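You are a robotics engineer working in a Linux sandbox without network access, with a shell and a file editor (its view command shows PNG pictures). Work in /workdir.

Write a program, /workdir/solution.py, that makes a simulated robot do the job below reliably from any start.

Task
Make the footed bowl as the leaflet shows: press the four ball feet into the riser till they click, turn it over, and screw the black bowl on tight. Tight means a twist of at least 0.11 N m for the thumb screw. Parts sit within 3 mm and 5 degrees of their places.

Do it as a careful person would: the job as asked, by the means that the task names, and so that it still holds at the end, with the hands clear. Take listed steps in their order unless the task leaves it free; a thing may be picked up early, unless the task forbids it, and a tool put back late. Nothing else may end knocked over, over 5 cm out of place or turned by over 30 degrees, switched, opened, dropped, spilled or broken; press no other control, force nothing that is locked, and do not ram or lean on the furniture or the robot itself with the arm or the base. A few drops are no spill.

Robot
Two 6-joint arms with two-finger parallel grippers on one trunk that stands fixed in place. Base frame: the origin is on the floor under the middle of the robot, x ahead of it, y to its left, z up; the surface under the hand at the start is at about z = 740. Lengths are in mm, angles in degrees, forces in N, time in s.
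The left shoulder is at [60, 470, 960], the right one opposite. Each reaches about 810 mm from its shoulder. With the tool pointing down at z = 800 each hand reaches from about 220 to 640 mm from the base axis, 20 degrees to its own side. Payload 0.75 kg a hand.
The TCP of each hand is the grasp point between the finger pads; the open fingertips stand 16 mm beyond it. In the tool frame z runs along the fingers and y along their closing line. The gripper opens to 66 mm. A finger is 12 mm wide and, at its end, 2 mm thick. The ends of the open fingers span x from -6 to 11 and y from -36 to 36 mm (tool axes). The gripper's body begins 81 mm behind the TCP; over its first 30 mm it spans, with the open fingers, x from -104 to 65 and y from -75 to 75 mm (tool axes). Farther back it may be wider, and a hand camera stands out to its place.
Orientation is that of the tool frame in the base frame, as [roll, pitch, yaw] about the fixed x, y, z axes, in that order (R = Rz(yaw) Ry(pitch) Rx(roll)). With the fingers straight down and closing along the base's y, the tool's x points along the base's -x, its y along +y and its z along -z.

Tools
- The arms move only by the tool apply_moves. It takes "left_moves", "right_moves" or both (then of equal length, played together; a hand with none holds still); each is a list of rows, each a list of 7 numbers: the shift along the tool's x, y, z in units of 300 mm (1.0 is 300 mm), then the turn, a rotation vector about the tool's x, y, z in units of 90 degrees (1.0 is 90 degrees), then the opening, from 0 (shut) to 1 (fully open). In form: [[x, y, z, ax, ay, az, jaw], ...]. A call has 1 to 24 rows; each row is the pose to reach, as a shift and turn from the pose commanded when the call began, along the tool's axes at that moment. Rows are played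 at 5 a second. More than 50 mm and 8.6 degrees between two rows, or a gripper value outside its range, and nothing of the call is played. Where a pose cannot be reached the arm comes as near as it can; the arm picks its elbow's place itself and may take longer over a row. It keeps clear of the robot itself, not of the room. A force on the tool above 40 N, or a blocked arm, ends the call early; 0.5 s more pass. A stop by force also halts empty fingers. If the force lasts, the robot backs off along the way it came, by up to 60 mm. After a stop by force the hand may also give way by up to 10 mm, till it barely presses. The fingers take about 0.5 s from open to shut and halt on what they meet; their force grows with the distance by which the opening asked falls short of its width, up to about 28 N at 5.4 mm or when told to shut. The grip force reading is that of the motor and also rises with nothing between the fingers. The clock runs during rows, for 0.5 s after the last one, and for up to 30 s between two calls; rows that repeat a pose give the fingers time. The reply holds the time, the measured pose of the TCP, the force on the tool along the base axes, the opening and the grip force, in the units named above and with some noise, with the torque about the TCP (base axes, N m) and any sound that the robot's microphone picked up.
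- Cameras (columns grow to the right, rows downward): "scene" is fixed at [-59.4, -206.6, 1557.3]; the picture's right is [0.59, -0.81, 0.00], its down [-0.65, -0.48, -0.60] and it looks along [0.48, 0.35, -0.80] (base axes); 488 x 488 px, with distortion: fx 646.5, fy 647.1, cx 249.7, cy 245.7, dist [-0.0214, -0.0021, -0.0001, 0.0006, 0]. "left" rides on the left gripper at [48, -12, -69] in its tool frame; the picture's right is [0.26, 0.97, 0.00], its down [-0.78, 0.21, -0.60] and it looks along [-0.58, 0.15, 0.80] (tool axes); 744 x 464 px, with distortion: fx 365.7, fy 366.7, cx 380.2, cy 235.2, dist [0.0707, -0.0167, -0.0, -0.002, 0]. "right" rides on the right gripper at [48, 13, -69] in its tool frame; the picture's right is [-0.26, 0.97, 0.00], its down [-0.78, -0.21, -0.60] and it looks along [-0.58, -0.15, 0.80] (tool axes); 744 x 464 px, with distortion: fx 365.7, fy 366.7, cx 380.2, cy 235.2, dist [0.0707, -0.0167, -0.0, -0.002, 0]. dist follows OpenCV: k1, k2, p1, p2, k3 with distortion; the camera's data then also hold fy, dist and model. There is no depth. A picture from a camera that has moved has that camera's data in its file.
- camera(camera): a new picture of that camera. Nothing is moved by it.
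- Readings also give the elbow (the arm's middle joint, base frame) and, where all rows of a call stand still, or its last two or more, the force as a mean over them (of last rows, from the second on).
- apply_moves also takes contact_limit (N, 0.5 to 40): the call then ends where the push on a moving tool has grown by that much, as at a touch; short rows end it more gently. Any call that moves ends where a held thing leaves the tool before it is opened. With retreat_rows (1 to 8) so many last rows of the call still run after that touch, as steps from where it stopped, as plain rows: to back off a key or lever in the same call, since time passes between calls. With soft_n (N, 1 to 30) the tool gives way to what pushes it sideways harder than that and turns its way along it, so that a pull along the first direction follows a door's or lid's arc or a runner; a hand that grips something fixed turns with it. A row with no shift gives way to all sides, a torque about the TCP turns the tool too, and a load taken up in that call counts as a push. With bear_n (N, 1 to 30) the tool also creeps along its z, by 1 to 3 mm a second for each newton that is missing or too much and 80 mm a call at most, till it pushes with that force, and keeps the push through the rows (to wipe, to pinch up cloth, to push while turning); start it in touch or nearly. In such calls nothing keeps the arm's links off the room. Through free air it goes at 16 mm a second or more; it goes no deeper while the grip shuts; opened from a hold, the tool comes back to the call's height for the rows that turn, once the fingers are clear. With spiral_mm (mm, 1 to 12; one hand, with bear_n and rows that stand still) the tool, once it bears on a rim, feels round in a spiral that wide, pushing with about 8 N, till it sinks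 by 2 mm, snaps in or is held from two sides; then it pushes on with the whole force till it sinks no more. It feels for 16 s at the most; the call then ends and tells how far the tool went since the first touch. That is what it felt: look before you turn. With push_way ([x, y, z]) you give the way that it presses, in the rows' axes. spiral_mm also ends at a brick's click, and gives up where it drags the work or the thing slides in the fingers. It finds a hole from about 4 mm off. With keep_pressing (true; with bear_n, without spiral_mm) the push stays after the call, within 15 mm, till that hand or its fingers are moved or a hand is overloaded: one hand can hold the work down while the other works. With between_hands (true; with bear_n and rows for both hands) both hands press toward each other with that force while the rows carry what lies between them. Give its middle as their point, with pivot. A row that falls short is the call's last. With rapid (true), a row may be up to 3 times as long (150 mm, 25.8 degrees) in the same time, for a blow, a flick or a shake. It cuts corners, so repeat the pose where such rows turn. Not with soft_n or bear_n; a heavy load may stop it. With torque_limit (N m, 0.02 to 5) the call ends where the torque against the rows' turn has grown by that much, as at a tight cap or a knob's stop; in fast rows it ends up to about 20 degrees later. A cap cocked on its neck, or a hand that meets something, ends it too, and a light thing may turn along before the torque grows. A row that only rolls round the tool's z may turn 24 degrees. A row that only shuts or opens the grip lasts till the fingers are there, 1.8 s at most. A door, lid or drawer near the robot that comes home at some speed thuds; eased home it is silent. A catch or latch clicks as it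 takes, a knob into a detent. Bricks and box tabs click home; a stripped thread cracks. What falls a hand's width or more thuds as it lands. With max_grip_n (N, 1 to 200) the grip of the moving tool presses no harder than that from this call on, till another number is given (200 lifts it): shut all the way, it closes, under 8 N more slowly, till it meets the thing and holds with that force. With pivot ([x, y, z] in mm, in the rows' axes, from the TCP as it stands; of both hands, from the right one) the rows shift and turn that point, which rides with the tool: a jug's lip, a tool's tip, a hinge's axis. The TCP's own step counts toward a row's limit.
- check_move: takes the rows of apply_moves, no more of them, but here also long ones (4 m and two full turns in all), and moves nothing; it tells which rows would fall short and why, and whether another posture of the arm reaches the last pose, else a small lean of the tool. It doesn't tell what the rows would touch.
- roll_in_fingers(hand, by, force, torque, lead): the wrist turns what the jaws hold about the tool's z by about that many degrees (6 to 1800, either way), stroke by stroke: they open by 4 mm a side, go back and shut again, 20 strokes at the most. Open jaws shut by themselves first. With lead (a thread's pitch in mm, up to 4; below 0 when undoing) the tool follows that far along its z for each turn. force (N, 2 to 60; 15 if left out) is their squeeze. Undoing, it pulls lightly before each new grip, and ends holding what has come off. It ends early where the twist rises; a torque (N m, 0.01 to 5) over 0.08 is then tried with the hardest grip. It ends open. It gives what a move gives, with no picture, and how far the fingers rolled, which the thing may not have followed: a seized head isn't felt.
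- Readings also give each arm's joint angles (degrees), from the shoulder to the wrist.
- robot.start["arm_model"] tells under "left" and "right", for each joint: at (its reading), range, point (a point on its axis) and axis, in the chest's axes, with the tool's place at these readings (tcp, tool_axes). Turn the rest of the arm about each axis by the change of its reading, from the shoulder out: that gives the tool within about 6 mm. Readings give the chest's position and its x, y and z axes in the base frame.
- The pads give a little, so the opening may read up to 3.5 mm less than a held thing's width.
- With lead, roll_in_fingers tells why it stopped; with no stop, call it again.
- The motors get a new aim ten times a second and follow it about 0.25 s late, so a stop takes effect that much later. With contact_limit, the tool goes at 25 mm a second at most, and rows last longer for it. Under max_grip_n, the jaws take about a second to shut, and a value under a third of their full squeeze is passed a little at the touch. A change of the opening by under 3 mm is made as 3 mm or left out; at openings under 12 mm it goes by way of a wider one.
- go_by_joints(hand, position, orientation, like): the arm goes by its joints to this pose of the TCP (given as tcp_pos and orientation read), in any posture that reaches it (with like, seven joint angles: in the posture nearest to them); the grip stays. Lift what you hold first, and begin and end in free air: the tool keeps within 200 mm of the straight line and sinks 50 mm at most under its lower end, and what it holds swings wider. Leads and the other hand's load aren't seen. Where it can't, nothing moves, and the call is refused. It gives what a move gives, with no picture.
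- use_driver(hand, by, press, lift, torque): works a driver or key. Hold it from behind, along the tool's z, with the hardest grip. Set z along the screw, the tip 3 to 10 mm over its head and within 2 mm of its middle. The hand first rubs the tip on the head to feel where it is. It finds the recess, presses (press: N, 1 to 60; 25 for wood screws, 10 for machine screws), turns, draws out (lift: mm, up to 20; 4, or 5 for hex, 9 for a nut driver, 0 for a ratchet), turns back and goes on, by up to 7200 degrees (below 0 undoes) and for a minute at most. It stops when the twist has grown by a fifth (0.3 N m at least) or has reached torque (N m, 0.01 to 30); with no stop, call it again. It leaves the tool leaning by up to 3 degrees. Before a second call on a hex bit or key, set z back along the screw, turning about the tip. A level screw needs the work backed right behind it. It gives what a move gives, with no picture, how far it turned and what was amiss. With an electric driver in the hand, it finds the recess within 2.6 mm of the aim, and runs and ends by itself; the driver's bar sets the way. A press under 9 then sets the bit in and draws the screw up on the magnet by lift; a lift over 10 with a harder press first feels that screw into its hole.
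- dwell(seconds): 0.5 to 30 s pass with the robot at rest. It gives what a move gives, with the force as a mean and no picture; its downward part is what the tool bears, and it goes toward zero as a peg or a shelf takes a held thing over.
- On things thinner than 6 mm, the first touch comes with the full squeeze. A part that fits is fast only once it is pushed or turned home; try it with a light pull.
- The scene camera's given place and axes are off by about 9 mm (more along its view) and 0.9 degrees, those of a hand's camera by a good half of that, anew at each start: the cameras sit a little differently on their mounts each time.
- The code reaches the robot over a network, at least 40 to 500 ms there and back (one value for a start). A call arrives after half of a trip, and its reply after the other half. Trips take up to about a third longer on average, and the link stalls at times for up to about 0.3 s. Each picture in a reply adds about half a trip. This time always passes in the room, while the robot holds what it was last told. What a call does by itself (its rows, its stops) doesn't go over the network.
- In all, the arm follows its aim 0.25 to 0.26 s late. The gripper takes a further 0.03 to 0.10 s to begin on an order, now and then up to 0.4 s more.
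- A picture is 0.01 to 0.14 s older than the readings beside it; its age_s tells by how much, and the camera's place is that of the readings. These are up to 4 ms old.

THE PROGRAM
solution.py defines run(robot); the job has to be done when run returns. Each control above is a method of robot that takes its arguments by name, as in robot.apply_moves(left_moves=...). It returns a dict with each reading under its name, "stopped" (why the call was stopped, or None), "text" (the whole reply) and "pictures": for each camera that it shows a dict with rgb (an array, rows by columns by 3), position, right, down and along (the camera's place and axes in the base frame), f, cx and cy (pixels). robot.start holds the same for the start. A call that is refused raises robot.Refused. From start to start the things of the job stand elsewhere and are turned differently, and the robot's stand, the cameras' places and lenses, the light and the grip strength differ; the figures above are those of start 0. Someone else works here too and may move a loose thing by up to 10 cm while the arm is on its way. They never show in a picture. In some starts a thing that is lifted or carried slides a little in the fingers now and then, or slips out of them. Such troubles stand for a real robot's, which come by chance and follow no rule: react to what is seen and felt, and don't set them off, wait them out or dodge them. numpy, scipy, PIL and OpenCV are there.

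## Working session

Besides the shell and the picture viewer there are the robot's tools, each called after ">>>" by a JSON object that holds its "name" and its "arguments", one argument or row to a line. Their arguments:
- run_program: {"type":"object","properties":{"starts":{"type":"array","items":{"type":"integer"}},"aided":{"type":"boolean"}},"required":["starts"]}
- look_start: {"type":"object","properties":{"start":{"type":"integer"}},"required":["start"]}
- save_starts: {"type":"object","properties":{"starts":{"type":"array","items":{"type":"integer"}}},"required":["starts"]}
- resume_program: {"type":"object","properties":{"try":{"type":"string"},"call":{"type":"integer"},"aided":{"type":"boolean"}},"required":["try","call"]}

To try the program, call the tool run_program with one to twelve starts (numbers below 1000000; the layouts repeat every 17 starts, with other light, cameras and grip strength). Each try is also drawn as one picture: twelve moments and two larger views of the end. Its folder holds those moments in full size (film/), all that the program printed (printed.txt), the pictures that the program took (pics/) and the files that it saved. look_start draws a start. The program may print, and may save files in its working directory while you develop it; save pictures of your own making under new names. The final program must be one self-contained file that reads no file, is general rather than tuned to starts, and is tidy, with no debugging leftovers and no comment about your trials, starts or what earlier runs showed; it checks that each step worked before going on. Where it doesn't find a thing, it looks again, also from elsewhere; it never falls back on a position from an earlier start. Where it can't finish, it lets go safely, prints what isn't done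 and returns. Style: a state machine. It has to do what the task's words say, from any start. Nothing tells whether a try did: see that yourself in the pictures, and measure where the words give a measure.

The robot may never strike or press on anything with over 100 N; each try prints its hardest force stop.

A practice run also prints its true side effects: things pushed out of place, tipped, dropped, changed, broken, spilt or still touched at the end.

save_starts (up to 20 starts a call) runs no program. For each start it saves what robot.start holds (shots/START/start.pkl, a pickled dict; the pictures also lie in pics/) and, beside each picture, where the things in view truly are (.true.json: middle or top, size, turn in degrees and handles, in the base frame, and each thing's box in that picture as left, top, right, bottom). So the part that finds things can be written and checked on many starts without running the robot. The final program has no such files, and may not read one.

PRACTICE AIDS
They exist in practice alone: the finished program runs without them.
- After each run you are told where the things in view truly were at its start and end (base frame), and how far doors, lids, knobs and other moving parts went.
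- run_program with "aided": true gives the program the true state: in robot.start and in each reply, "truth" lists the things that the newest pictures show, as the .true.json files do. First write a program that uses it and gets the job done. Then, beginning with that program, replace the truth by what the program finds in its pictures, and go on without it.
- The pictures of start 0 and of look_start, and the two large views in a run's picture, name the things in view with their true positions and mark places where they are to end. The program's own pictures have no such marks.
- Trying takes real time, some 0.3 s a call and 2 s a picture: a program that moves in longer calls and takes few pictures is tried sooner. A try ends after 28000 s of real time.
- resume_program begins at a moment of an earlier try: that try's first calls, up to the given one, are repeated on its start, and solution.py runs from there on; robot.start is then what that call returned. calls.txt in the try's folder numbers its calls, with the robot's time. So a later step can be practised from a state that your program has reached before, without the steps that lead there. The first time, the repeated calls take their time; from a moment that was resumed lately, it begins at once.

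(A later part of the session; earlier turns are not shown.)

```bash
cd /workdir; sed -n 400,760p parts/60_job.py
```

```text
        self.travel(arm, reach.standoff, 25.0)
        for height in (14, 9):
            seen = fit_hole(arm.look(), socket, SOCKET_R)
            print("   socket", socket, seen, "gap %.1f cost %.1f" % (reach.gap, reach.cost))  #dev
            if seen is None and height == 14:
                raise Setback("the socket is not where it was")
            socket = socket if seen is None else seen
            arm.glide(socket + height * UP - reach.axes @ tip, reach.axes, 6)
        arm.clicked = False
        goal = self.feel_in(arm, reach.axes, tip, socket, 4.0)
        for push in range(6, 37, 3):
            arm.step(goal, push, held.centre)
            if arm.clicked:
                break
        print("   pushed", push, arm.clicked, arm.where(tip) - socket)  #dev
        arm.step(goal)
        self.let_go(34)
        if not arm.clicked:
            raise Setback("a foot did not click")
        return State.CHECK_RISER

    def feel_in(self, arm, axes, tip, mouth, depth):
        """Lower a tip into a hole, feeling round for it if need be; gives the posture to press on from."""
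        trim = np.zeros(6)

        def aim(target, push):
            goal = arm.line_to((target - axes @ tip, axes))[-1] + trim
            arm.step(goal, push, tip)
            return 0.8 * arm.wrist_shift(arm.q, tip, target - arm.where(tip))

        for height in (6, 4, 2.5, 2, 0.5, -1):
            trim += aim(mouth + height * UP, 0)
        for k in range(26):
            if arm.where(tip)[2] < mouth[2] - depth:
                break
            trim += aim(mouth + 0.72 * np.sqrt(k) * level(175 * np.sqrt(k)) - 2 * UP, 2)
        else:
            raise Setback("the hole was not found")
        print("   in after", k, arm.where(tip) - mouth)  #dev
        for _ in range(4):
            height = arm.where(tip)[2]
            aim(at_height(mouth, height - 2), 3)
            if height - arm.where(tip)[2] < 0.5:
                break
        return arm.line_to((at_height(mouth, arm.where(tip)[2] - 1) - axes @ tip, axes))[-1] + trim

    # ---- turning the riser over

    @staticmethod
    def ball_poses(place, heading, keys):
        """Tool poses that hold a ball at (distance ahead, height, lean) keys."""
        return [(at_height(place, MAT_Z + height) + ahead * level(heading) - tool_axes(heading, lean) @ BALL_GRIP,
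                 tool_axes(heading, lean)) for ahead, height, lean in keys]

    def landings(self):
        """Free places for the turned riser with their costs, the best first: both hands are to work there."""
        room = self.room
        spots = level_grid(at_height(self.riser, MAT_Z + 5), 180, 20.0)
        space = room.to_things(spots - 60 * UP, RISER_PARTS)
        costs = (span(spots, self.riser) / 150 + np.maximum(span(spots, SHOULDER["left"]) - 490, 0) / 25
                 + np.maximum(95 - space, 0) / 15 + np.maximum(115 - room.to_leaflet(spots), 0) / 15)
        if "screw" in room.things and span(room.things["screw"][0], SHOULDER["left"]) > 640:
            costs += np.maximum(span(spots, SHOULDER["right"]) - 630, 0) / 20
        free = (space > RISER_R + 12) & (room.inside_mat(spots) > RISER_R + 20)
        return sorted(zip(costs[free], spots[free]), key=lambda o: o[0])

    def tipping_ways(self, arm, place):
        """The (cost, heading, first posture) of the ways in which an arm can tip the riser onto a place."""
        room, ways = self.room, []
        for heading in range(-180, 180, 15):
            track = place + np.outer([30, 75], level(heading))
            if (room.to_things(track - 15 * UP, RISER_PARTS) < [RISER_R + 5, 35]).any() or room.inside_mat(track[1]) < 25:
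                continue
            poses = self.ball_poses(place, heading, TIP_ONTO_RIM + TIP_OVER + TIP_DOWN + SLIP_OUT)
            lowest = [q for q in arm.cal.postures(*poses[-3]) if room.gap(arm, q, 34, RISER_PARTS) > 2]
            for first in arm.cal.postures(*poses[0]) if lowest else []:
                path = line_path(arm, first, *poses)
                gap = min(room.gap(arm, q, 34, RISER_PARTS) for q in path) if path else 0
                if gap > 2:
                    ways.append((max(strain(q) for q in path) + 2 * max(1 - gap / 8, 0), heading, first))
        return sorted(ways, key=lambda way: way[0])

    def lifting_way(self, arm, place, heading, first):
        """The best ball to lift the riser by: cost, ball, its grasp, and the poses on to where the tipping begins."""
        best = None
        for k, socket in enumerate(socket_places(self.riser, self.heading)):
            outward, ball = self.heading + 90 * k, socket + SEATED * UP
            swerve = (heading - outward + 180) % 360 - 180
            for lean in (-25, -12, 0, 12):
                reach = best_reach(self.room, arm, ball, BALL_GRIP, [(tool_axes(outward, lean), (lean + 25) / 30)],
                                   back=45, opening=36, skip=["riser", ("fitted", k)])
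                if reach is None:
                    continue
                start, end = ball - 25 * level(outward), place + TIP_ONTO_RIM[0][0] * level(heading)
                poses = self.ball_poses(start, outward, [(12, 80, lean), (0, 122, max(lean, 0))])
                for share in np.linspace(0.2, 1, 5):
                    poses += self.ball_poses(start + share * (end - start), outward + share * swerve,
                                             [(0, 122, share * TIP_ONTO_RIM[0][2])])
                path = line_path(arm, reach.standoff, (ball - reach.axes @ BALL_GRIP, reach.axes), *poses)
                if path and np.abs(path[-1] - first).max() < 20:
                    cost = reach.cost + max(strain(q) for q in path) + abs(swerve) / 90
                    if not best or cost < best[0]:
                        best = cost, ball, reach, poses
        return best

    def turn_over(self):
        """Lift the riser by a ball, stand it on its rim, and tip it over onto its feet."""
        arm, best = self.left, None
        for cost, place in self.landings()[:40]:
            if best and cost > best[0] - 1.5:
                break
            for extra, heading, first in self.tipping_ways(arm, place)[:3]:
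                lift = self.lifting_way(arm, place, heading, first)
                if lift and (not best or cost + extra + lift[0] < best[0]):
                    best = cost + extra + lift[0], place, heading, *lift[1:]
        if best is None:
            raise Setback("no room to turn the riser over")
        _, place, heading, ball, reach, poses = best
        print("   tip onto", place, heading, "cost %.1f" % best[0], "ball", ball, "lean %.0f" % angle_between(reach.axes[:, 2], -UP))  #dev
        arm.opening = 36
        self.travel(arm, reach.standoff, opening=36)
        view = arm.look()
        seen = fit_ball(view, ball)
        if seen is None:
            raise Setback("the riser is not where it was")
        ball = view.on_level(view.project(seen), ball[2])
        arm.glide(ball - reach.axes @ (BALL_GRIP + [0, 0, 15]), reach.axes, 10)
        self.close_in(arm, reach.axes, BALL_GRIP, ball)
        arm.grip(0, 3)
        if not 20 < arm.width < 25.5:
            raise Setback("the fingers missed the riser's ball")
        self.held = Hold(arm, "riser", BALL_GRIP, UP, np.array([[*BALL_GRIP, BALL_R]]))
        self.probe(arm, "gripped")  #dev
        arm.follow(arm.line_to(*poses), 10)
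        self.probe(arm, "hanging")  #dev
        arm.follow(arm.line_to(*self.ball_poses(place, heading, TIP_ONTO_RIM)), 6)
        self.probe(arm, "on rim")  #dev
        arm.follow(arm.line_to(*self.ball_poses(place, heading, TIP_OVER)), 6, push=3.0)
        self.probe(arm, "over")  #dev
        arm.follow(arm.line_to(*self.ball_poses(place, heading, TIP_DOWN)), 6)
        self.probe(arm, "down")  #dev
        self.held = None
        arm.grip(34, 3)
        self.probe(arm, "open")  #dev
        arm.follow(arm.line_to(*self.ball_poses(place, heading, SLIP_OUT)), 6)
        self.probe(arm, "out")  #dev
        self.turned = True
        self.note_riser(at_height(place, STANDING_TOP))
        return State.CHECK_TOP

    def check_top(self):
        """See that the riser stands on its feet, and measure it."""
        view = self.look_at(self.left, self.riser, 225)
        top = fit_riser(view, self.riser, 45.0)
        if top is None:
            raise Setback("the riser does not stand on its feet")
        self.note_riser(top)
        print("top", top, fit_hole(view, top - 2 * UP, 3.0))  #dev
        return State.TAKE_BOWL

    # ---- the bowl

    def sight_bowl(self):
        """The middle of the bowl's rim and its axis, from two sides."""
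        views = [self.look_at(self.left, self.room.things["bowl"][0], 215)]
        views.append(self.look_at(self.left, self.room.things["bowl"][0], 215, unlike=views[0]))
        rim, axis, share = fit_bowl(views, self.room.things["bowl"][0], UP, 14.0, 15.0)
        print("bowl", rim, axis * 57.3, share * 100)  #dev
        if share < 0.5:
            raise Setback("the bowl is not where it was")
        return rim, axis

    def take_bowl(self):
        """Pick the bowl up by its wall."""
        arm, best = self.left, None
        rim, axis = self.sight_bowl()
        self.note_bowl(rim)
        for side in (-90, 90):
            for lean in (0, 10, 20, 30):
                grasp = rot_y(WALL_SLOPE) @ tool_axes(side, lean)
                centre = WALL_GRIP - WALL_SPOT @ grasp
                choices = [(swing(UP, axis) @ rot_z(heading) @ grasp, abs(lean - 10) / 25) for heading in range(0, 360, 15)]
                reach = best_reach(self.room, arm, rim, centre, choices, back=50, margin=20, opening=28, skip=["bowl"])
                hold = self.bowl_hold(arm, centre, -UP @ grasp)
                onward = reach and self.seating_reach(hold)
                if onward and (not best or reach.cost + onward.cost < best[0]):
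                    best = reach.cost + onward.cost, reach, hold
        if best is None:
            raise Setback("the bowl stands where the hand cannot take it")
        _, reach, hold = best
        print("   grasp cost %.1f" % best[0], reach.axes[:, 2], hold.centre)  #dev
        arm.opening = 28
        self.travel(arm, reach.standoff, opening=28)
        rim, _, share = fit_bowl([arm.look()], rim, axis, 6.0, 1.0)
        print("   again", rim, share * 100)  #dev
        if share < 0.4:
            raise Setback("the bowl is not where it was")
        arm.glide(rim - reach.axes @ (hold.centre + [0, 0, 20]), reach.axes, 10)
        self.close_in(arm, reach.axes, hold.centre, rim)
        self.probe(arm, "around", ("black bowl",), hold.centre)  #dev
        arm.grip(0, 4)
        if not 0.5 < arm.width < 9:
            raise Setback("the fingers missed the bowl's wall")
        self.held = hold
        self.probe(arm, "gripped", ("black bowl",), hold.centre)  #dev
        del self.room.things["bowl"]
        tcp, axes = arm.pose()
        arm.glide(tcp + 70 * UP, swing(axes @ hold.way, -UP) @ axes, 8)
        self.probe(arm, "lifted", ("black bowl",), hold.centre)  #dev
        return State.SET_BOWL

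    @staticmethod
    def bowl_hold(arm, centre, way):
        balls = turned_points(centre, -way, [(52, 14), (24, 36)], 10)
        return Hold(arm, "bowl", centre, way, np.c_[balls, np.full(len(balls), 16)])

    def seating_reach(self, hold):
        choices = [(rot_z(heading) @ swing(hold.way, -UP), 0) for heading in range(0, 360, 15)]
        return best_reach(self.room, hold.arm, self.riser + BOWL_H * UP, hold.centre, choices, rise=40, margin=20,
                          opening=28, skip=["riser"], load=hold.load)

    def measure_bowl(self):
        """See how the bowl sits in the hand."""
        held = self.held
        view = held.arm.look()
        tcp, axes = view.tool
        rim, axis, share = fit_held_bowl(view, tcp + axes @ held.centre, -axes @ held.way, tcp + axes @ WALL_GRIP)
        print("   in hand", (rim - tcp) @ axes, -axis @ axes * 57.3, share * 100, "was", held.centre, held.way * 57.3, held.arm.width)  #dev
        if share < 0.4:
            raise Setback("the bowl is not in the hand")
        self.held = self.bowl_hold(held.arm, (rim - tcp) @ axes, -axis @ axes)

    def set_bowl(self):
        """Dip one edge of the held bowl's foot into the riser's seat, and draw it along to the seat's wall."""
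        arm = self.held.arm
        self.measure_bowl()
        reach = self.seating_reach(self.held)
        if reach is None:
            raise Setback("the bowl cannot be brought to the riser")
        self.travel(arm, reach.standoff, 15.0)
        axes = reach.axes
        draw = level(bearing(axes @ (WALL_GRIP - self.held.centre)))
        for height in (22, 8):
            self.measure_bowl()
            axes = swing(axes @ self.held.way, -UP - 0.08 * draw) @ axes
            foot = self.held.centre + BOWL_H * self.held.way
            self.close_in(arm, axes, foot, self.riser + height * UP - 3.5 * draw)
            self.probe(arm, "hover", ("black bowl", "round riser"), foot)  #dev
        for height, along in ((-1.5, -3.5), (-2.5, 0), (-2.5, 4)):
            arm.glide(self.riser + height * UP + along * draw - axes @ foot, axes, 3)
            self.probe(arm, "down", ("black bowl", "round riser"), foot)  #dev
        self.let_go(26)
        self.note_bowl(at_height(self.riser, BOWL_ON_RISER))
        return State.CHECK_BOWL

    def check_bowl(self):
        """See that the bowl sits level in the seat."""
        rim, axis = self.sight_bowl()
        self.note_bowl(rim)
        self.riser = at_height(rim, STANDING_TOP)
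        view = self.look_at(self.left, self.riser, 150)
        return State.TAKE_SCREW

    # ---- the screw

    def screw_reach(self, arm, hold):
        choices = [(rot_z(heading) @ swing(hold.way, -UP), 0) for heading in range(0, 360, 15)]
        head = self.riser + (BOWL_H - SEAT_DEPTH - BOWL_FLOOR + SCREW_H - HEAD_H / 2) * UP
        return best_reach(self.room, arm, head, hold.centre, choices, rise=60, margin=20, opening=36,
                          skip=["riser", "bowl"])

    def take_screw(self):
        """Draw the thumb screw out of its holder by its head."""
        top, best = self.room.things["screw"][0], None
        for arm in (self.left, self.right):
            for lean in (24, 32):
                hold = Hold(arm, "screw", HEAD_GRIP, -UP @ tool_axes(0, lean), None)
                choices = [(tool_axes(heading, lean), lean / 16) for heading in range(0, 360, 15)]
                reach = best_reach(self.room, arm, top - HEAD_H / 2 * UP, HEAD_GRIP, choices, rise=35, back=20,
                                   opening=44, skip=["screw"])
                onward = reach and self.screw_reach(arm, hold)
                if onward and (not best or reach.cost + onward.cost < best[0]):
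                    best = reach.cost + onward.cost, arm, reach, hold
        if best is None:
            raise Setback("the screw stands where no hand can take it")
        _, arm, reach, hold = best
        print("screw", arm.side, "cost %.1f" % best[0], hold.way)  #dev
        arm.opening = 44
        self.travel(arm, reach.standoff, opening=44)
        for height, slack in ((16, 10.0), (0, 4.0)):
            top, _, share = fit_head(arm.look(), top, UP, np.array([slack, slack, 0.3]), 0.1)
            print("   head", top, share * 100)  #dev
            if share < 0.35:
                raise Setback("the screw is not where it was")
            self.close_in(arm, reach.axes, HEAD_GRIP, top + (height - HEAD_H / 2) * UP)
        self.probe(arm, "around", ("thumb screw",), HEAD_GRIP)  #dev
        arm.grip(0, 3)
        self.probe(arm, "gripped", ("thumb screw",), HEAD_GRIP)  #dev
        if not 21 < arm.width < 27.5:
            raise Setback("the fingers missed the screw")
        hold.load = np.array([[*HEAD_GRIP, HEAD_R], [*(HEAD_GRIP + 22 * hold.way), 5]])
        self.held = hold
        del self.room.things["screw"]
        arm.shift(16 * UP, 4)
        arm.shift(35 * UP)
        self.probe(arm, "lifted", ("thumb screw",), HEAD_GRIP)  #dev
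        return State.SET_SCREW

    def set_screw(self):
        held = self.held
        arm = held.arm
        reach = self.screw_reach(arm, held)
        self.travel(arm, reach.standoff, 25.0)
        self.probe(arm, "standoff", ("thumb screw",), HEAD_GRIP)  #dev
        tip = held.centre + (SCREW_H - HEAD_H / 2) * held.way
        mouth = at_height(self.riser, BOWL_ON_RISER - BOWL_FLOOR)
        for height in (25, 10, 4):
            self.close_in(arm, reach.axes, tip, mouth + height * UP)
            self.probe(arm, "hover", ("thumb screw", "black bowl"), tip)  #dev
        return State.DONE

    # ---- setbacks

    def recover(self):
        """Get the hands clear, put down what they hold, and look afresh."""
        for arm in (self.left, self.right):
            if arm.astray:
                arm.aimed = arm.q - arm.sag(arm.q)
            holding = self.held is not None and self.held.arm is arm
            if holding and arm.width < 15:
                self.held, holding = None, False
            if arm.pose()[0][2] < MAT_Z + 70:
                if not holding:
                    arm.grip(max(arm.opening, min(arm.width + 10, FULL_OPEN)), 3)
                arm.shift(50 * (UP if holding else unit(UP - arm.pose()[1][:, 2])))
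            if arm.astray:
                arm.resync()
        if self.held:
            self.lay_foot()
        return State.SURVEY

    def run(self):
        state, setbacks = State.SURVEY, 0
        while state is not State.DONE and setbacks < 6:
            self.entering(state)  #dev
            try:
                state = getattr(self, state.name.lower())()
            except (Setback, self.robot.Refused) as trouble:
                print("Setback in %s: %s" % (state.name, trouble))
                state, setbacks = State.RECOVER, setbacks + 1


def run(robot):
    Job(robot).run()
```

```bash
cd /workdir; ls runs | tail -30; ls runs/026* | head -20; sed -n '/^def EXPERIMENT/,$p' solution.py; ls tmp | head -50; cat dev/harness.py; cat dev/show.py
```

```text
014_start0
016_start0
016_start2
016_start7
018_start0
019_start0
021_start0
022_start0
023_start0
025_start0
026_start0
calls.txt
film
film.png
log.pkl
pics
printed.txt
solution.py
trace.txt
def EXPERIMENT(job):
    arm=job.left; N=("thumb screw","round riser"); G=np.array([0.5,0,4.])
    top=np.array([349.5,98.5,812.]); arm.twist(-120); axes=tool_axes(bearing(-arm.pose()[1][:,0]))
    take=Arm.take
    def t(a,r):
        for l in r['text'].splitlines():
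            if l.startswith('heard'): print(l)
        take(a,r)
    Arm.take=t
    top,_,sh=fit_head(arm.look(),top,UP,np.array([4,4,1.]),.1); print('head',top,'%.2f'%sh)
    job.close_in(arm,axes,G,top-7*UP)
    arm.grip(0,3); place=arm.where(G)
    for push in (0,8,15,21,27,34):
        arm.step(arm.goal,push,G); out=[]
        for k in range(4):
            arm.twist(10,rest=2); out.append('%.2f'%arm.reading('moment')[2])
        print(push,*out,arm.where(G)-place,arm.reading('wrist_force'),arm.width)
        job.probe(arm,'turned',N,G)
    print(arm.readings['text'])
    arm.step(arm.goal,0); arm.grip(40,2)
D.pkl
a.png
e.py
exp.txt
fing.py
m0.png
m1.png
m2.png
mont.py
o.py
o2.py
o3.py
q.py
tail.py
import pickle, time
class Logged:
    """wraps the robot, logs every call"""
    def __init__(s,robot):
        s._r=robot; s.start=robot.start; s.Refused=robot.Refused; s.f=open('log.pkl','wb'); s.n=0; s.truth=robot.start.get('truth'); s.t=0
        pickle.dump(('start',{},robot.start),s.f)
    def note(s,kind,obj): pickle.dump(('note:'+kind,obj,None),s.f); s.f.flush()
    def __getattr__(s,name):
        f=getattr(s._r,name)
        def g(**k):
            s.n+=1
            try: r=f(**k)
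            except s.Refused as e:
                pickle.dump((name,k,{'refused':str(e)}),s.f); print('REFUSED',name,e); raise
            if r.get('truth'): s.truth=r['truth']
            s.t=r.get('time',s.t)
            pickle.dump((name,k,{a:b for a,b in r.items() if a!='pictures'}),s.f); s.f.flush(); return r
        return g
    def thing(s,n): return [t for t in s.truth if t['name']==n]
def load(run):
    with open(f'/workdir/runs/{run}/log.pkl','rb') as f:
        while True:
            try: yield pickle.load(f)
            except (EOFError,pickle.UnpicklingError): return
def views(run,keep=lambda k:True):
    import numpy as np, cv2, core, functools
    class V(core.View):
        rgb=functools.cached_property(lambda v:v.raw.astype(np.float32))
        soft=functools.cached_property(lambda v:cv2.GaussianBlur(v.rgb,(0,0),1.0))
        light=functools.cached_property(lambda v:cv2.GaussianBlur(255*(v.rgb/255)**2.2,(0,0),1.0))
    out=[]
    for name,k,r in load(run):
        if name=='note:view' and keep(k):
            v=V.__new__(V); d=k.pop('v'); v.raw=d.pop('rgb'); v.__dict__.update(d)
            v.tag=k['tag']; v.side=k['side']; v.truth=k['truth']; v.info=k; out.append(v)
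    return out
def sheet(path,ims,cols,sc=1.0):
    import numpy as np, cv2
    ims=[cv2.resize(np.clip(i if i.ndim==3 else np.dstack([i]*3),0,255).astype(np.uint8),None,fx=sc,fy=sc,interpolation=cv2.INTER_AREA if sc<1 else cv2.INTER_CUBIC) for i in ims]
    h=max(i.shape[0] for i in ims);w=max(i.shape[1] for i in ims)
    ims=[np.pad(i,((0,h-i.shape[0]+1),(0,w-i.shape[1]+1),(0,0))) for i in ims]
    while len(ims)%cols: ims.append(np.zeros_like(ims[0]))
    cv2.imwrite(path,np.vstack([np.hstack(ims[i:i+cols]) for i in range(0,len(ims),cols)])[...,::-1])
def snap(path,obj,G):
    class P(pickle.Pickler):
        def persistent_id(s,o):
            if isinstance(o,Logged): return ('robot',)
            if isinstance(o,type) and G.get(o.__name__) is o and o.__module__ in('<run_path>','core'): return ('class',o.__name__)
    with open(path,'wb') as f: P(f).dump(obj)
def unsnap(path,G,robot):
    class U(pickle.Unpickler):
        def persistent_load(s,p): return robot if p[0]=='robot' else G[p[1]]
    with open(path,'rb') as f: return U(f).load()
def joint_log(run,side='left',aimed=None):
    """per apply_moves: n, q, command, torque, reply"""
    import numpy as np, core
    from core import Arm, linkage, joints_at, jacobian, turn
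    L=list(load(run)); st=L[0][2]
    class R: start=st
    rd=dict(st); a=Arm(R,side,rd); c=a.aimed if aimed is None else aimed; n=0; out=[]
    for name,k,r in L[1:]:
        if name.startswith('note'): continue
        n+=1
        if name!='apply_moves' or side+'_moves' not in k or 'refused' in r: continue
        p,Rm=linkage(side,c)[:2]
        for row in k[side+'_moves']:
            c=joints_at(side,p+Rm@np.array(row[:3])*300,Rm@turn(np.array(row[3:6])*90),c)
        rd.update(r); q=a.q; J=jacobian(side,q)
        F=np.array(r.get(side+'_mean force',r[side+'_wrist_force'])); M=np.array(r[side+'_moment'])
        tau=np.degrees(J[:3].T@np.array(r[side+'_wrist_force']))/1000+J[3:].T@M
        out.append(dict(n=n,q=q,c=c,tau=tau,sag=a.sag(q),F=F,r=r,k=k))
    return out
def scatter(X,Y,W=None,title='',size=300,line=False):
    import numpy as np, cv2
    X=np.array(X,float);Y=np.array(Y,float); im=np.full((size,size,3),255,np.uint8)
    f=lambda v,A:(v-A.min())/max(np.ptp(A),1e-9)*(size-50)+35
    for A,h in ((X,0),(Y,1)):
        st=10**np.floor(np.log10(max(np.ptp(A),1e-9))); st*=0.2 if np.ptp(A)/st<1.6 else 0.5 if np.ptp(A)/st<4 else 1
        for t in np.arange(np.ceil(A.min()/st),np.floor(A.max()/st)+1)*st:
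            p=int(f(t,A))
            if h: cv2.line(im,(30,size-p),(size,size-p),(220,)*3); cv2.putText(im,'%g'%round(t,4),(0,size-p),0,.35,(0,0,0))
            else: cv2.line(im,(p,0),(p,size-25),(220,)*3); cv2.putText(im,'%g'%round(t,4),(p-8,size-10),0,.35,(0,0,0))
    P=[(int(f(x,X)),size-int(f(y,Y))) for x,y in zip(X,Y)]
    for i,p in enumerate(P):
        w=0 if W is None else W[i]; cv2.circle(im,p,2 if line else 3,(int(255*max(w,0)),int(160*(1-abs(w))),int(255*max(-w,0))),-1)
        if line and i: cv2.line(im,P[i-1],p,(120,)*3)
    cv2.putText(im,title,(40,12),0,.45,(0,0,0)); return im
import sys; sys.path.insert(0,'/workdir/dev')
from harness import *
import cv2, numpy as np
# usage: show.py cols scale run:tagpart:slice ...
cols,sc=int(sys.argv[1]),float(sys.argv[2]); ims=[]
for a in sys.argv[3:]:
    run,tag,*sl=a.split(':'); vs=views(run,lambda k:tag in k["tag"])
    if sl: vs=vs[slice(*[int(x) if x else None for x in sl])] if len(sl)>1 else [vs[int(x)] for x in sl[0].split(',')]
    for v in vs:
        im=np.ascontiguousarray(v.rgb.astype(np.uint8)); cv2.putText(im,'%s #%d %s'%(run[4:],v.info['n'],v.tag),(5,455),0,.7,(255,0,255),2); ims.append(im)
sheet('/workdir/tmp/a.png',ims,cols,sc)
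```

```bash
cd /workdir; for r in 023 025; do sed -n '/^def EXPERIMENT/,$p' runs/${r}_start0/solution.py; cat runs/${r}_start0/trace.txt | cut -c1-220 | head -60; done; cat runs/026_start0/trace.txt | cut -c1-250; ls runs/025_start0 runs/023_start0
```

```text
def EXPERIMENT(job):
    held=job.held; arm=held.arm
    reach=job.screw_reach(arm,held); job.travel(arm,reach.standoff,25.)
    mouth=at_height(job.riser,BOWL_ON_RISER-BOWL_FLOOR); tip=held.centre+27*held.way
    arm.glide(mouth+14*UP-reach.axes@tip,reach.axes,8)
    v=arm.look(); tcp,ax=v.tool
    top,axis,s=fit_head(v,tcp+ax@(held.centre-7*held.way),-ax@held.way,3.,3.); tip=(top-34*axis-tcp)@ax
    hole=find_bowl_hole(v,mouth,UP,6); print(tip,-axis@ax*57.3,s,hole)
    mouth=hole+[0.5,1.2,0]
    N=("thumb screw","black bowl","round riser")
    trim=np.zeros(6); axes=reach.axes
    def aim(target,push):
        goal=arm.line_to((target-axes@tip,axes))[-1]+trim
        arm.step(goal,push,tip)
        return 0.8*arm.wrist_shift(arm.q,tip,target-arm.where(tip))
    for h in (6,4,2.5,2,0.5,-1,-3,-5):
        trim+=aim(mouth+h*UP,0); print(h,arm.where(tip)-mouth,arm.reading('wrist_force'))
    job.probe(arm,'in',N,tip)
    for k in range(5):
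        trim+=aim(mouth+0.72*np.sqrt(k)*level(175*np.sqrt(k))-7*UP,2); print(k,arm.where(tip)-mouth,arm.reading('wrist_force'))
    job.probe(arm,'spiral',N,tip)
    for p in (4,8):
        aim(mouth-8*UP,p); job.probe(arm,'push',N,tip)
    aim(at_height(mouth,arm.where(tip)[2]),0)
    snap('%03d_TIGHTEN.state'%job.robot.n,job,globals())
    job.held=None; arm.grip(40,3); job.probe(arm,'open',N,tip); arm.shift(70*UP); job.probe(arm,'up',N,tip)
    snap('%03d_TIGHTEN.state'%job.robot.n,job,globals())
[13.2 -0.9 31.3] [23.1 -0.7 52.4] 0.7361111111111112 [348.6  96.6 791.1]
6 [-0.4 -0.3  4.9] [-1.8 -2.9 -0.2]
4 [-0.3  0.2  2.3] [0.9 0.7 0.7]
2.5 [-0.7 -0.2  1. ] [0.  0.1 1.2]
2 [-1.2 -0.7 -0.4] [-0.1 -0.5  1.3]
0.5 [ 0.9  0.3 -1. ] [0.3 1.3 0.7]
-1 [-0.4 -1.2 -4.3] [ 0.5 -1.7  1.8]
-3 [-0.7 -0.9 -4.4] [-2.6 -5.1  3.8]
-5 [ 0.2  2.8 -4.8] [ 0.  -1.3  3.3]
   . in #384 [349.3 100.6 786.4] F [ 0.  -1.3  3.3] w 24.0 [([346.0, 70.0, 781.0], 180, -3.0), ([345.0, 71.0, 812.0], 0, -140.0), ([345.0, 71.0, 803.0], 179, -59.0)]
0 [ 1.   1.1 -5.9] [-0.1 -0.2  3.5]
1 [ 0.4 -0.3 -6.1] [1.3 2.3 2.5]
2 [ 0.1 -0.8 -6.3] [2.3 4.7 0.7]
3 [ 0.3 -0.6 -6.4] [-2.1 -2.6  2.5]
4 [ 1.8  0.  -6.7] [-2.8 -4.9  4.5]
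   . spiral #390 [350.9  97.8 784.4] F [-2.8 -4.9  4.5] w 24.0 [([346.0, 69.0, 781.0], 180, -5.0), ([346.0, 69.0, 812.0], 0, -141.0), ([346.0, 69.0, 802.0], 180, -60.0)]
   . push #392 [351.   97.8 784.4] F [1.  0.3 7.1] w 24.0 [([346.0, 69.0, 781.0], 180, -4.0), ([347.0, 69.0, 812.0], 0, -141.0), ([346.0, 69.0, 802.0], 180, -60.0)]
   . push #394 [351.1  97.8 784.3] F [ 1.   1.4 11. ] w 24.0 [([346.0, 69.0, 781.0], 180, -4.0), ([347.0, 69.0, 812.0], 0, -141.0), ([346.0, 69.0, 802.0], 180, -60.0)]
   . open #397 [349.   97.1 784.7] F [ 2.   3.2 -1.6] w 40.0 [([345.0, 68.0, 781.0], 180, -6.0), ([345.0, 69.0, 812.0], 0, -142.0), ([345.0, 68.0, 802.0], 180, -59.0)]
   . up #399 [347.8  96.9 852.6] F [ 0.2  0.1 -1.8] w 40.0 [([345.0, 68.0, 781.0], 180, -6.0), ([345.0, 69.0, 812.0], 0, -142.0), ([345.0, 68.0, 802.0], 180, -59.0)]
def EXPERIMENT(job):
    arm=job.left; N=("thumb screw","round riser"); G=np.array([0.5,0,4.])
    top=at_height(job.riser,819.)
    qs=[q for h in range(0,360,5) for q in arm.cal.postures(top+50*UP,tool_axes(h)) if abs(q[3])<90]
    q=min(qs,key=lambda q:abs(q[5]-135)); axes=arm.cal.tool(q)[1]
    arm.opening=44; job.travel(arm,q,opening=44)
    top,_,sh=fit_head(arm.look(),top,UP,np.array([6,6,1.]),.1)
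    job.close_in(arm,axes,G,top+13*UP)
    for stroke in range(12):
        snap('%03d_TIGHTEN.state'%job.robot.n,job,globals())
        top,_,sh=fit_head(arm.look(),top,UP,np.array([4,4,1.]),.1); print('head',top,'%.2f'%sh)
        job.close_in(arm,axes,G,top-7*UP)
        arm.grip(0,3)
        if arm.width<20: break
        place=arm.where(G); base=arm.goal.copy(); arm.step(base,7,G); arm.step(base,15,G)
        out=[]; tight=0; print('  push',arm.where(G)-place,arm.reading('wrist_force'))
        for k in range(9):
            arm.twist(30,rest=2); m=arm.reading('moment')[2]
            out.append('%.2f'%m); tight+=m>0.22
            if tight>2 or m>0.45: break
        print(stroke,*out,arm.where(G)-place,arm.reading('wrist_force')[2],arm.width,arm.reading('grip_force'))
        job.probe(arm,'turned',N,G)
        arm.step(arm.goal,0)
        arm.grip(40,2)
        if tight>2 or m>0.45: break
        arm.twist(-135); arm.twist(-135)
    snap('%03d_TIGHTEN.state'%job.robot.n,job,globals())
head [348.5  96.3 817.6] 0.92
  push [0.2 0.2 0.1] [-2.4  1.7 10.2]
0 0.08 0.06 0.08 0.05 0.07 0.05 0.10 0.09 0.08 [ 0.1  0.4 -1. ] 11.3 24.0 28.1
   . turned #422 [349.4  96.2 810.8] F [-2.4  0.7 11.3] w 24.0 [([346.0, 68.0, 781.0], 180, -6.0), ([346.0, 68.0, 801.0], 180, 31.0)]
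head [349.   96.2 817.4] 0.91
  push [0.5 0.3 0. ] [-1.2  1.4  8.1]
1 0.09 0.06 0.10 0.09 0.06 0.07 0.05 0.05 0.01 [-1.3  1.1 -0.7] 11.0 24.0 28.0
   . turned #443 [349.   97.1 810.9] F [-1.4  0.3 11. ] w 24.0 [([346.0, 68.0, 781.0], 180, -8.0), ([346.0, 68.0, 800.0], 180, 121.0)]
head [350.9  95.8 816.4] 0.93
  push [0.3 0.1 0. ] [-0.6  2.7 12.5]
2 0.07 0.06 0.09 0.14 0.10 0.05 0.09 0.07 0.07 [ 0.4  0.1 -0.7] 10.5 24.0 27.8
   . turned #464 [352.4  96.  809.7] F [-1.6  1.7 10.5] w 24.0 [([349.0, 68.0, 781.0], 180, -8.0), ([349.0, 68.0, 799.0], 180, -149.0)]
head [352.   95.6 816.2] 0.86
  push [0.6 0.2 0. ] [-0.7  0.1  8.4]
3 0.05 0.07 0.04 0.10 0.05 0.02 0.11 0.09 0.07 [ 0.2  0.3 -0.9] 9.4 24.0 28.1
   . turned #484 [353.1  94.9 809.3] F [-0.6  1.2  9.4] w 24.0 [([350.0, 67.0, 781.0], 180, -8.0), ([350.0, 67.0, 799.0], 180, -58.0)]
head [352.1  95.8 814.9] 0.98
  push [0.3 0.3 0.1] [-2.2  2.8 12.8]
4 0.04 0.09 0.08 0.11 0.07 0.02 0.03 0.01 0.05 [ 2.2  0.7 -0.9] 11.4 24.0 27.8
   . turned #505 [354.4  95.1 808.6] F [-1.3 -0.6 11.4] w 24.0 [([349.0, 67.0, 781.0], 180, -8.0), ([349.0, 67.0, 798.0], 180, 31.0)]
head [352.7  95.6 814.5] 0.90
  push [0.1 0.6 0.1] [ 1.2 -3.4 12.5]
5 0.04 0.03 0.09 0.05 0.12 0.06 0.09 0.07 0.04 [-1.6  1.5 -0.6] 12.0 24.0 27.7
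   . turned #526 [352.1  97.4 806.1] F [-2.9  0.7 12. ] w 24.0 [([349.0, 69.0, 781.0], 180, -8.0), ([349.0, 69.0, 797.0], 180, 121.0)]
head [352.1  97.2 813.5] 0.92
  push [-0.1  0.7  0.1] [ 1.5  0.5 14.8]
6 0.08 0.11 0.08 0.08 0.07 0.07 0.04 0.03 0.05 [ 0.2  0.7 -0.9] 15.0 24.0 27.9
   . turned #545 [351.4  97.9 805.2] F [ 0.6 -0.1 15. ] w 24.0 [([347.0, 69.0, 781.0], 180, -8.0), ([347.0, 69.0, 796.0], 180, -148.0)]
head [350.1  98.3 813. ] 0.87
  push [-0.1  1.2 -0.4] [ 0.4  0.3 10.7]
7 0.08 0.05 0.06 0.07 0.10 0.08 0.06 0.07 0.14 [-2.   1.9 -1. ] 11.0 24.0 28.1
   . turned #566 [349.  100.3 804.8] F [-2.3  1.5 11. ] w 24.0 [([346.0, 72.0, 781.0], 180, -10.0), ([346.0, 72.0, 796.0], 180, -58.0)]
head [350.5  99.4 812.1] 0.93
  push [ 0.5 -0.1 -0.2] [ 1.4  0.5 11. ]
8 0.22 0.25 0.28 0.27 [-0.7 -0.5 -0.8] 11.0 24.0 28.6
   . turned #581 [349.5  98.6 805.2] F [ 0.2 -1.1 11. ] w 24.0 [([346.0, 70.0, 781.0], 180, -112.0), ([346.0, 70.0, 796.0], 180, -177.0)]
head [349.7  97.1 812.1] 0.91
0 -0.02 0.05 0.03 0.04 [-0.2  1.5  0.8] [-0.9 -0.3  0.4] 24.1
   . turned #594 [350.1  97.1 806.9] F [-0.9 -0.3  0.4] w 24.1 [([347.0, 69.0, 782.0], 180, -153.0), ([347.0, 69.0, 797.0], 180, 142.0)]
8 0.13 0.13 0.10 0.06 [1.4 3.8 0. ] [ 0.3 -0.5  2.2] 24.1
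   . turned #600 [351.7  99.4 806.1] F [ 0.3 -0.5  2.2] w 24.1 [([349.0, 71.0, 781.0], 180, 168.0), ([349.0, 71.0, 796.0], 180, 103.0)]
15 0.24 0.22 0.23 0.25 [ 1.7  3.9 -0.3] [-0.4  0.7  9.4] 24.1
   . turned #606 [351.9  99.5 805.8] F [-0.4  0.7  9.4] w 24.1 [([349.0, 71.0, 781.0], 180, 129.0), ([349.0, 71.0, 796.0], 180, 63.0)]
21 0.32 0.30 0.26 0.27 [ 2.6  4.  -0.9] [ 0.4 -0.5 12.8] 24.1
   . turned #612 [352.9  99.6 805.2] F [ 0.4 -0.5 12.8] w 24.1 [([349.0, 70.0, 781.0], 180, 93.0), ([349.0, 70.0, 796.0], 180, 25.0)]
27 0.32 0.33 0.31 0.36 [ 2.5  4.  -2.1] [ 0.3  0.3 14.8] 24.1
   . turned #618 [352.8  99.6 804. ] F [ 0.3  0.3 14.8] w 24.1 [([349.0, 71.0, 781.0], 180, 55.0), ([349.0, 71.0, 796.0], 180, -14.0)]
34 0.33 0.30 0.35 0.36 [ 6.7  7.3 -3. ] [ 1.6  1.5 16. ] 24.3
   . turned #624 [356.9 102.9 803.1] F [ 1.6  1.5 16. ] w 24.3 [([352.0, 74.0, 781.0], 180, 21.0), ([352.0, 74.0, 796.0], 180, -49.0)]
time: 902.7
left_tcp_pos: [358.3, 86.4, 804.9]
left_orientation: [-175.4, -0.6, 18.2]
left_wrist_force: [1.6, 1.5, 16.0]
left_mean force: [1.26, 0.72, 16.82]
left_moment: [-0.21, -0.23, 0.36]
left_width: 24.3
left_grip_force: 28.3
left_joint angles: [53.0, 40.1, 0.0, 79.2, -2.3, 64.8, -107.8]
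left_elbow: [204.0, 278.8, 1151.2]
right_tcp_pos: [378.6, -470.4, 1039.9]
right_orientation: [-179.8, 0.0, 180.0]
right_wrist_force: [-0.9, -0.9, -0.4]
right_mean force: [0.0, -0.08, 0.13]
right_moment: [0.01, 0.01, 0.0]
right_width: 40.0
right_grip_force: 0.0
right_joint angles: [0.1, -7.5, 0.0, 102.4, -0.2, 85.2, 0.0]
right_elbow: [80.0, -470.0, 1265.1]
left joints allow a turn about the tool's z of: [60.0, -280.0]
chest position: [-0.1, 0.1, 960.1]
chest axes: [[1.0, 0.0, 0.0002], [0.0, 1.0, 0.0], [-0.0002, 0.0, 1.0]]
runs/023_start0:
395_TIGHTEN.state
399_TIGHTEN.state
calls.txt
film
film.png
log.pkl
pics
printed.txt
solution.py
trace.txt

runs/025_start0:
405_TIGHTEN.state
426_TIGHTEN.state
447_TIGHTEN.state
468_TIGHTEN.state
488_TIGHTEN.state
509_TIGHTEN.state
530_TIGHTEN.state
549_TIGHTEN.state
570_TIGHTEN.state
583_TIGHTEN.state
calls.txt
film
film.png
log.pkl
pics
printed.txt
solution.py
trace.txt
```

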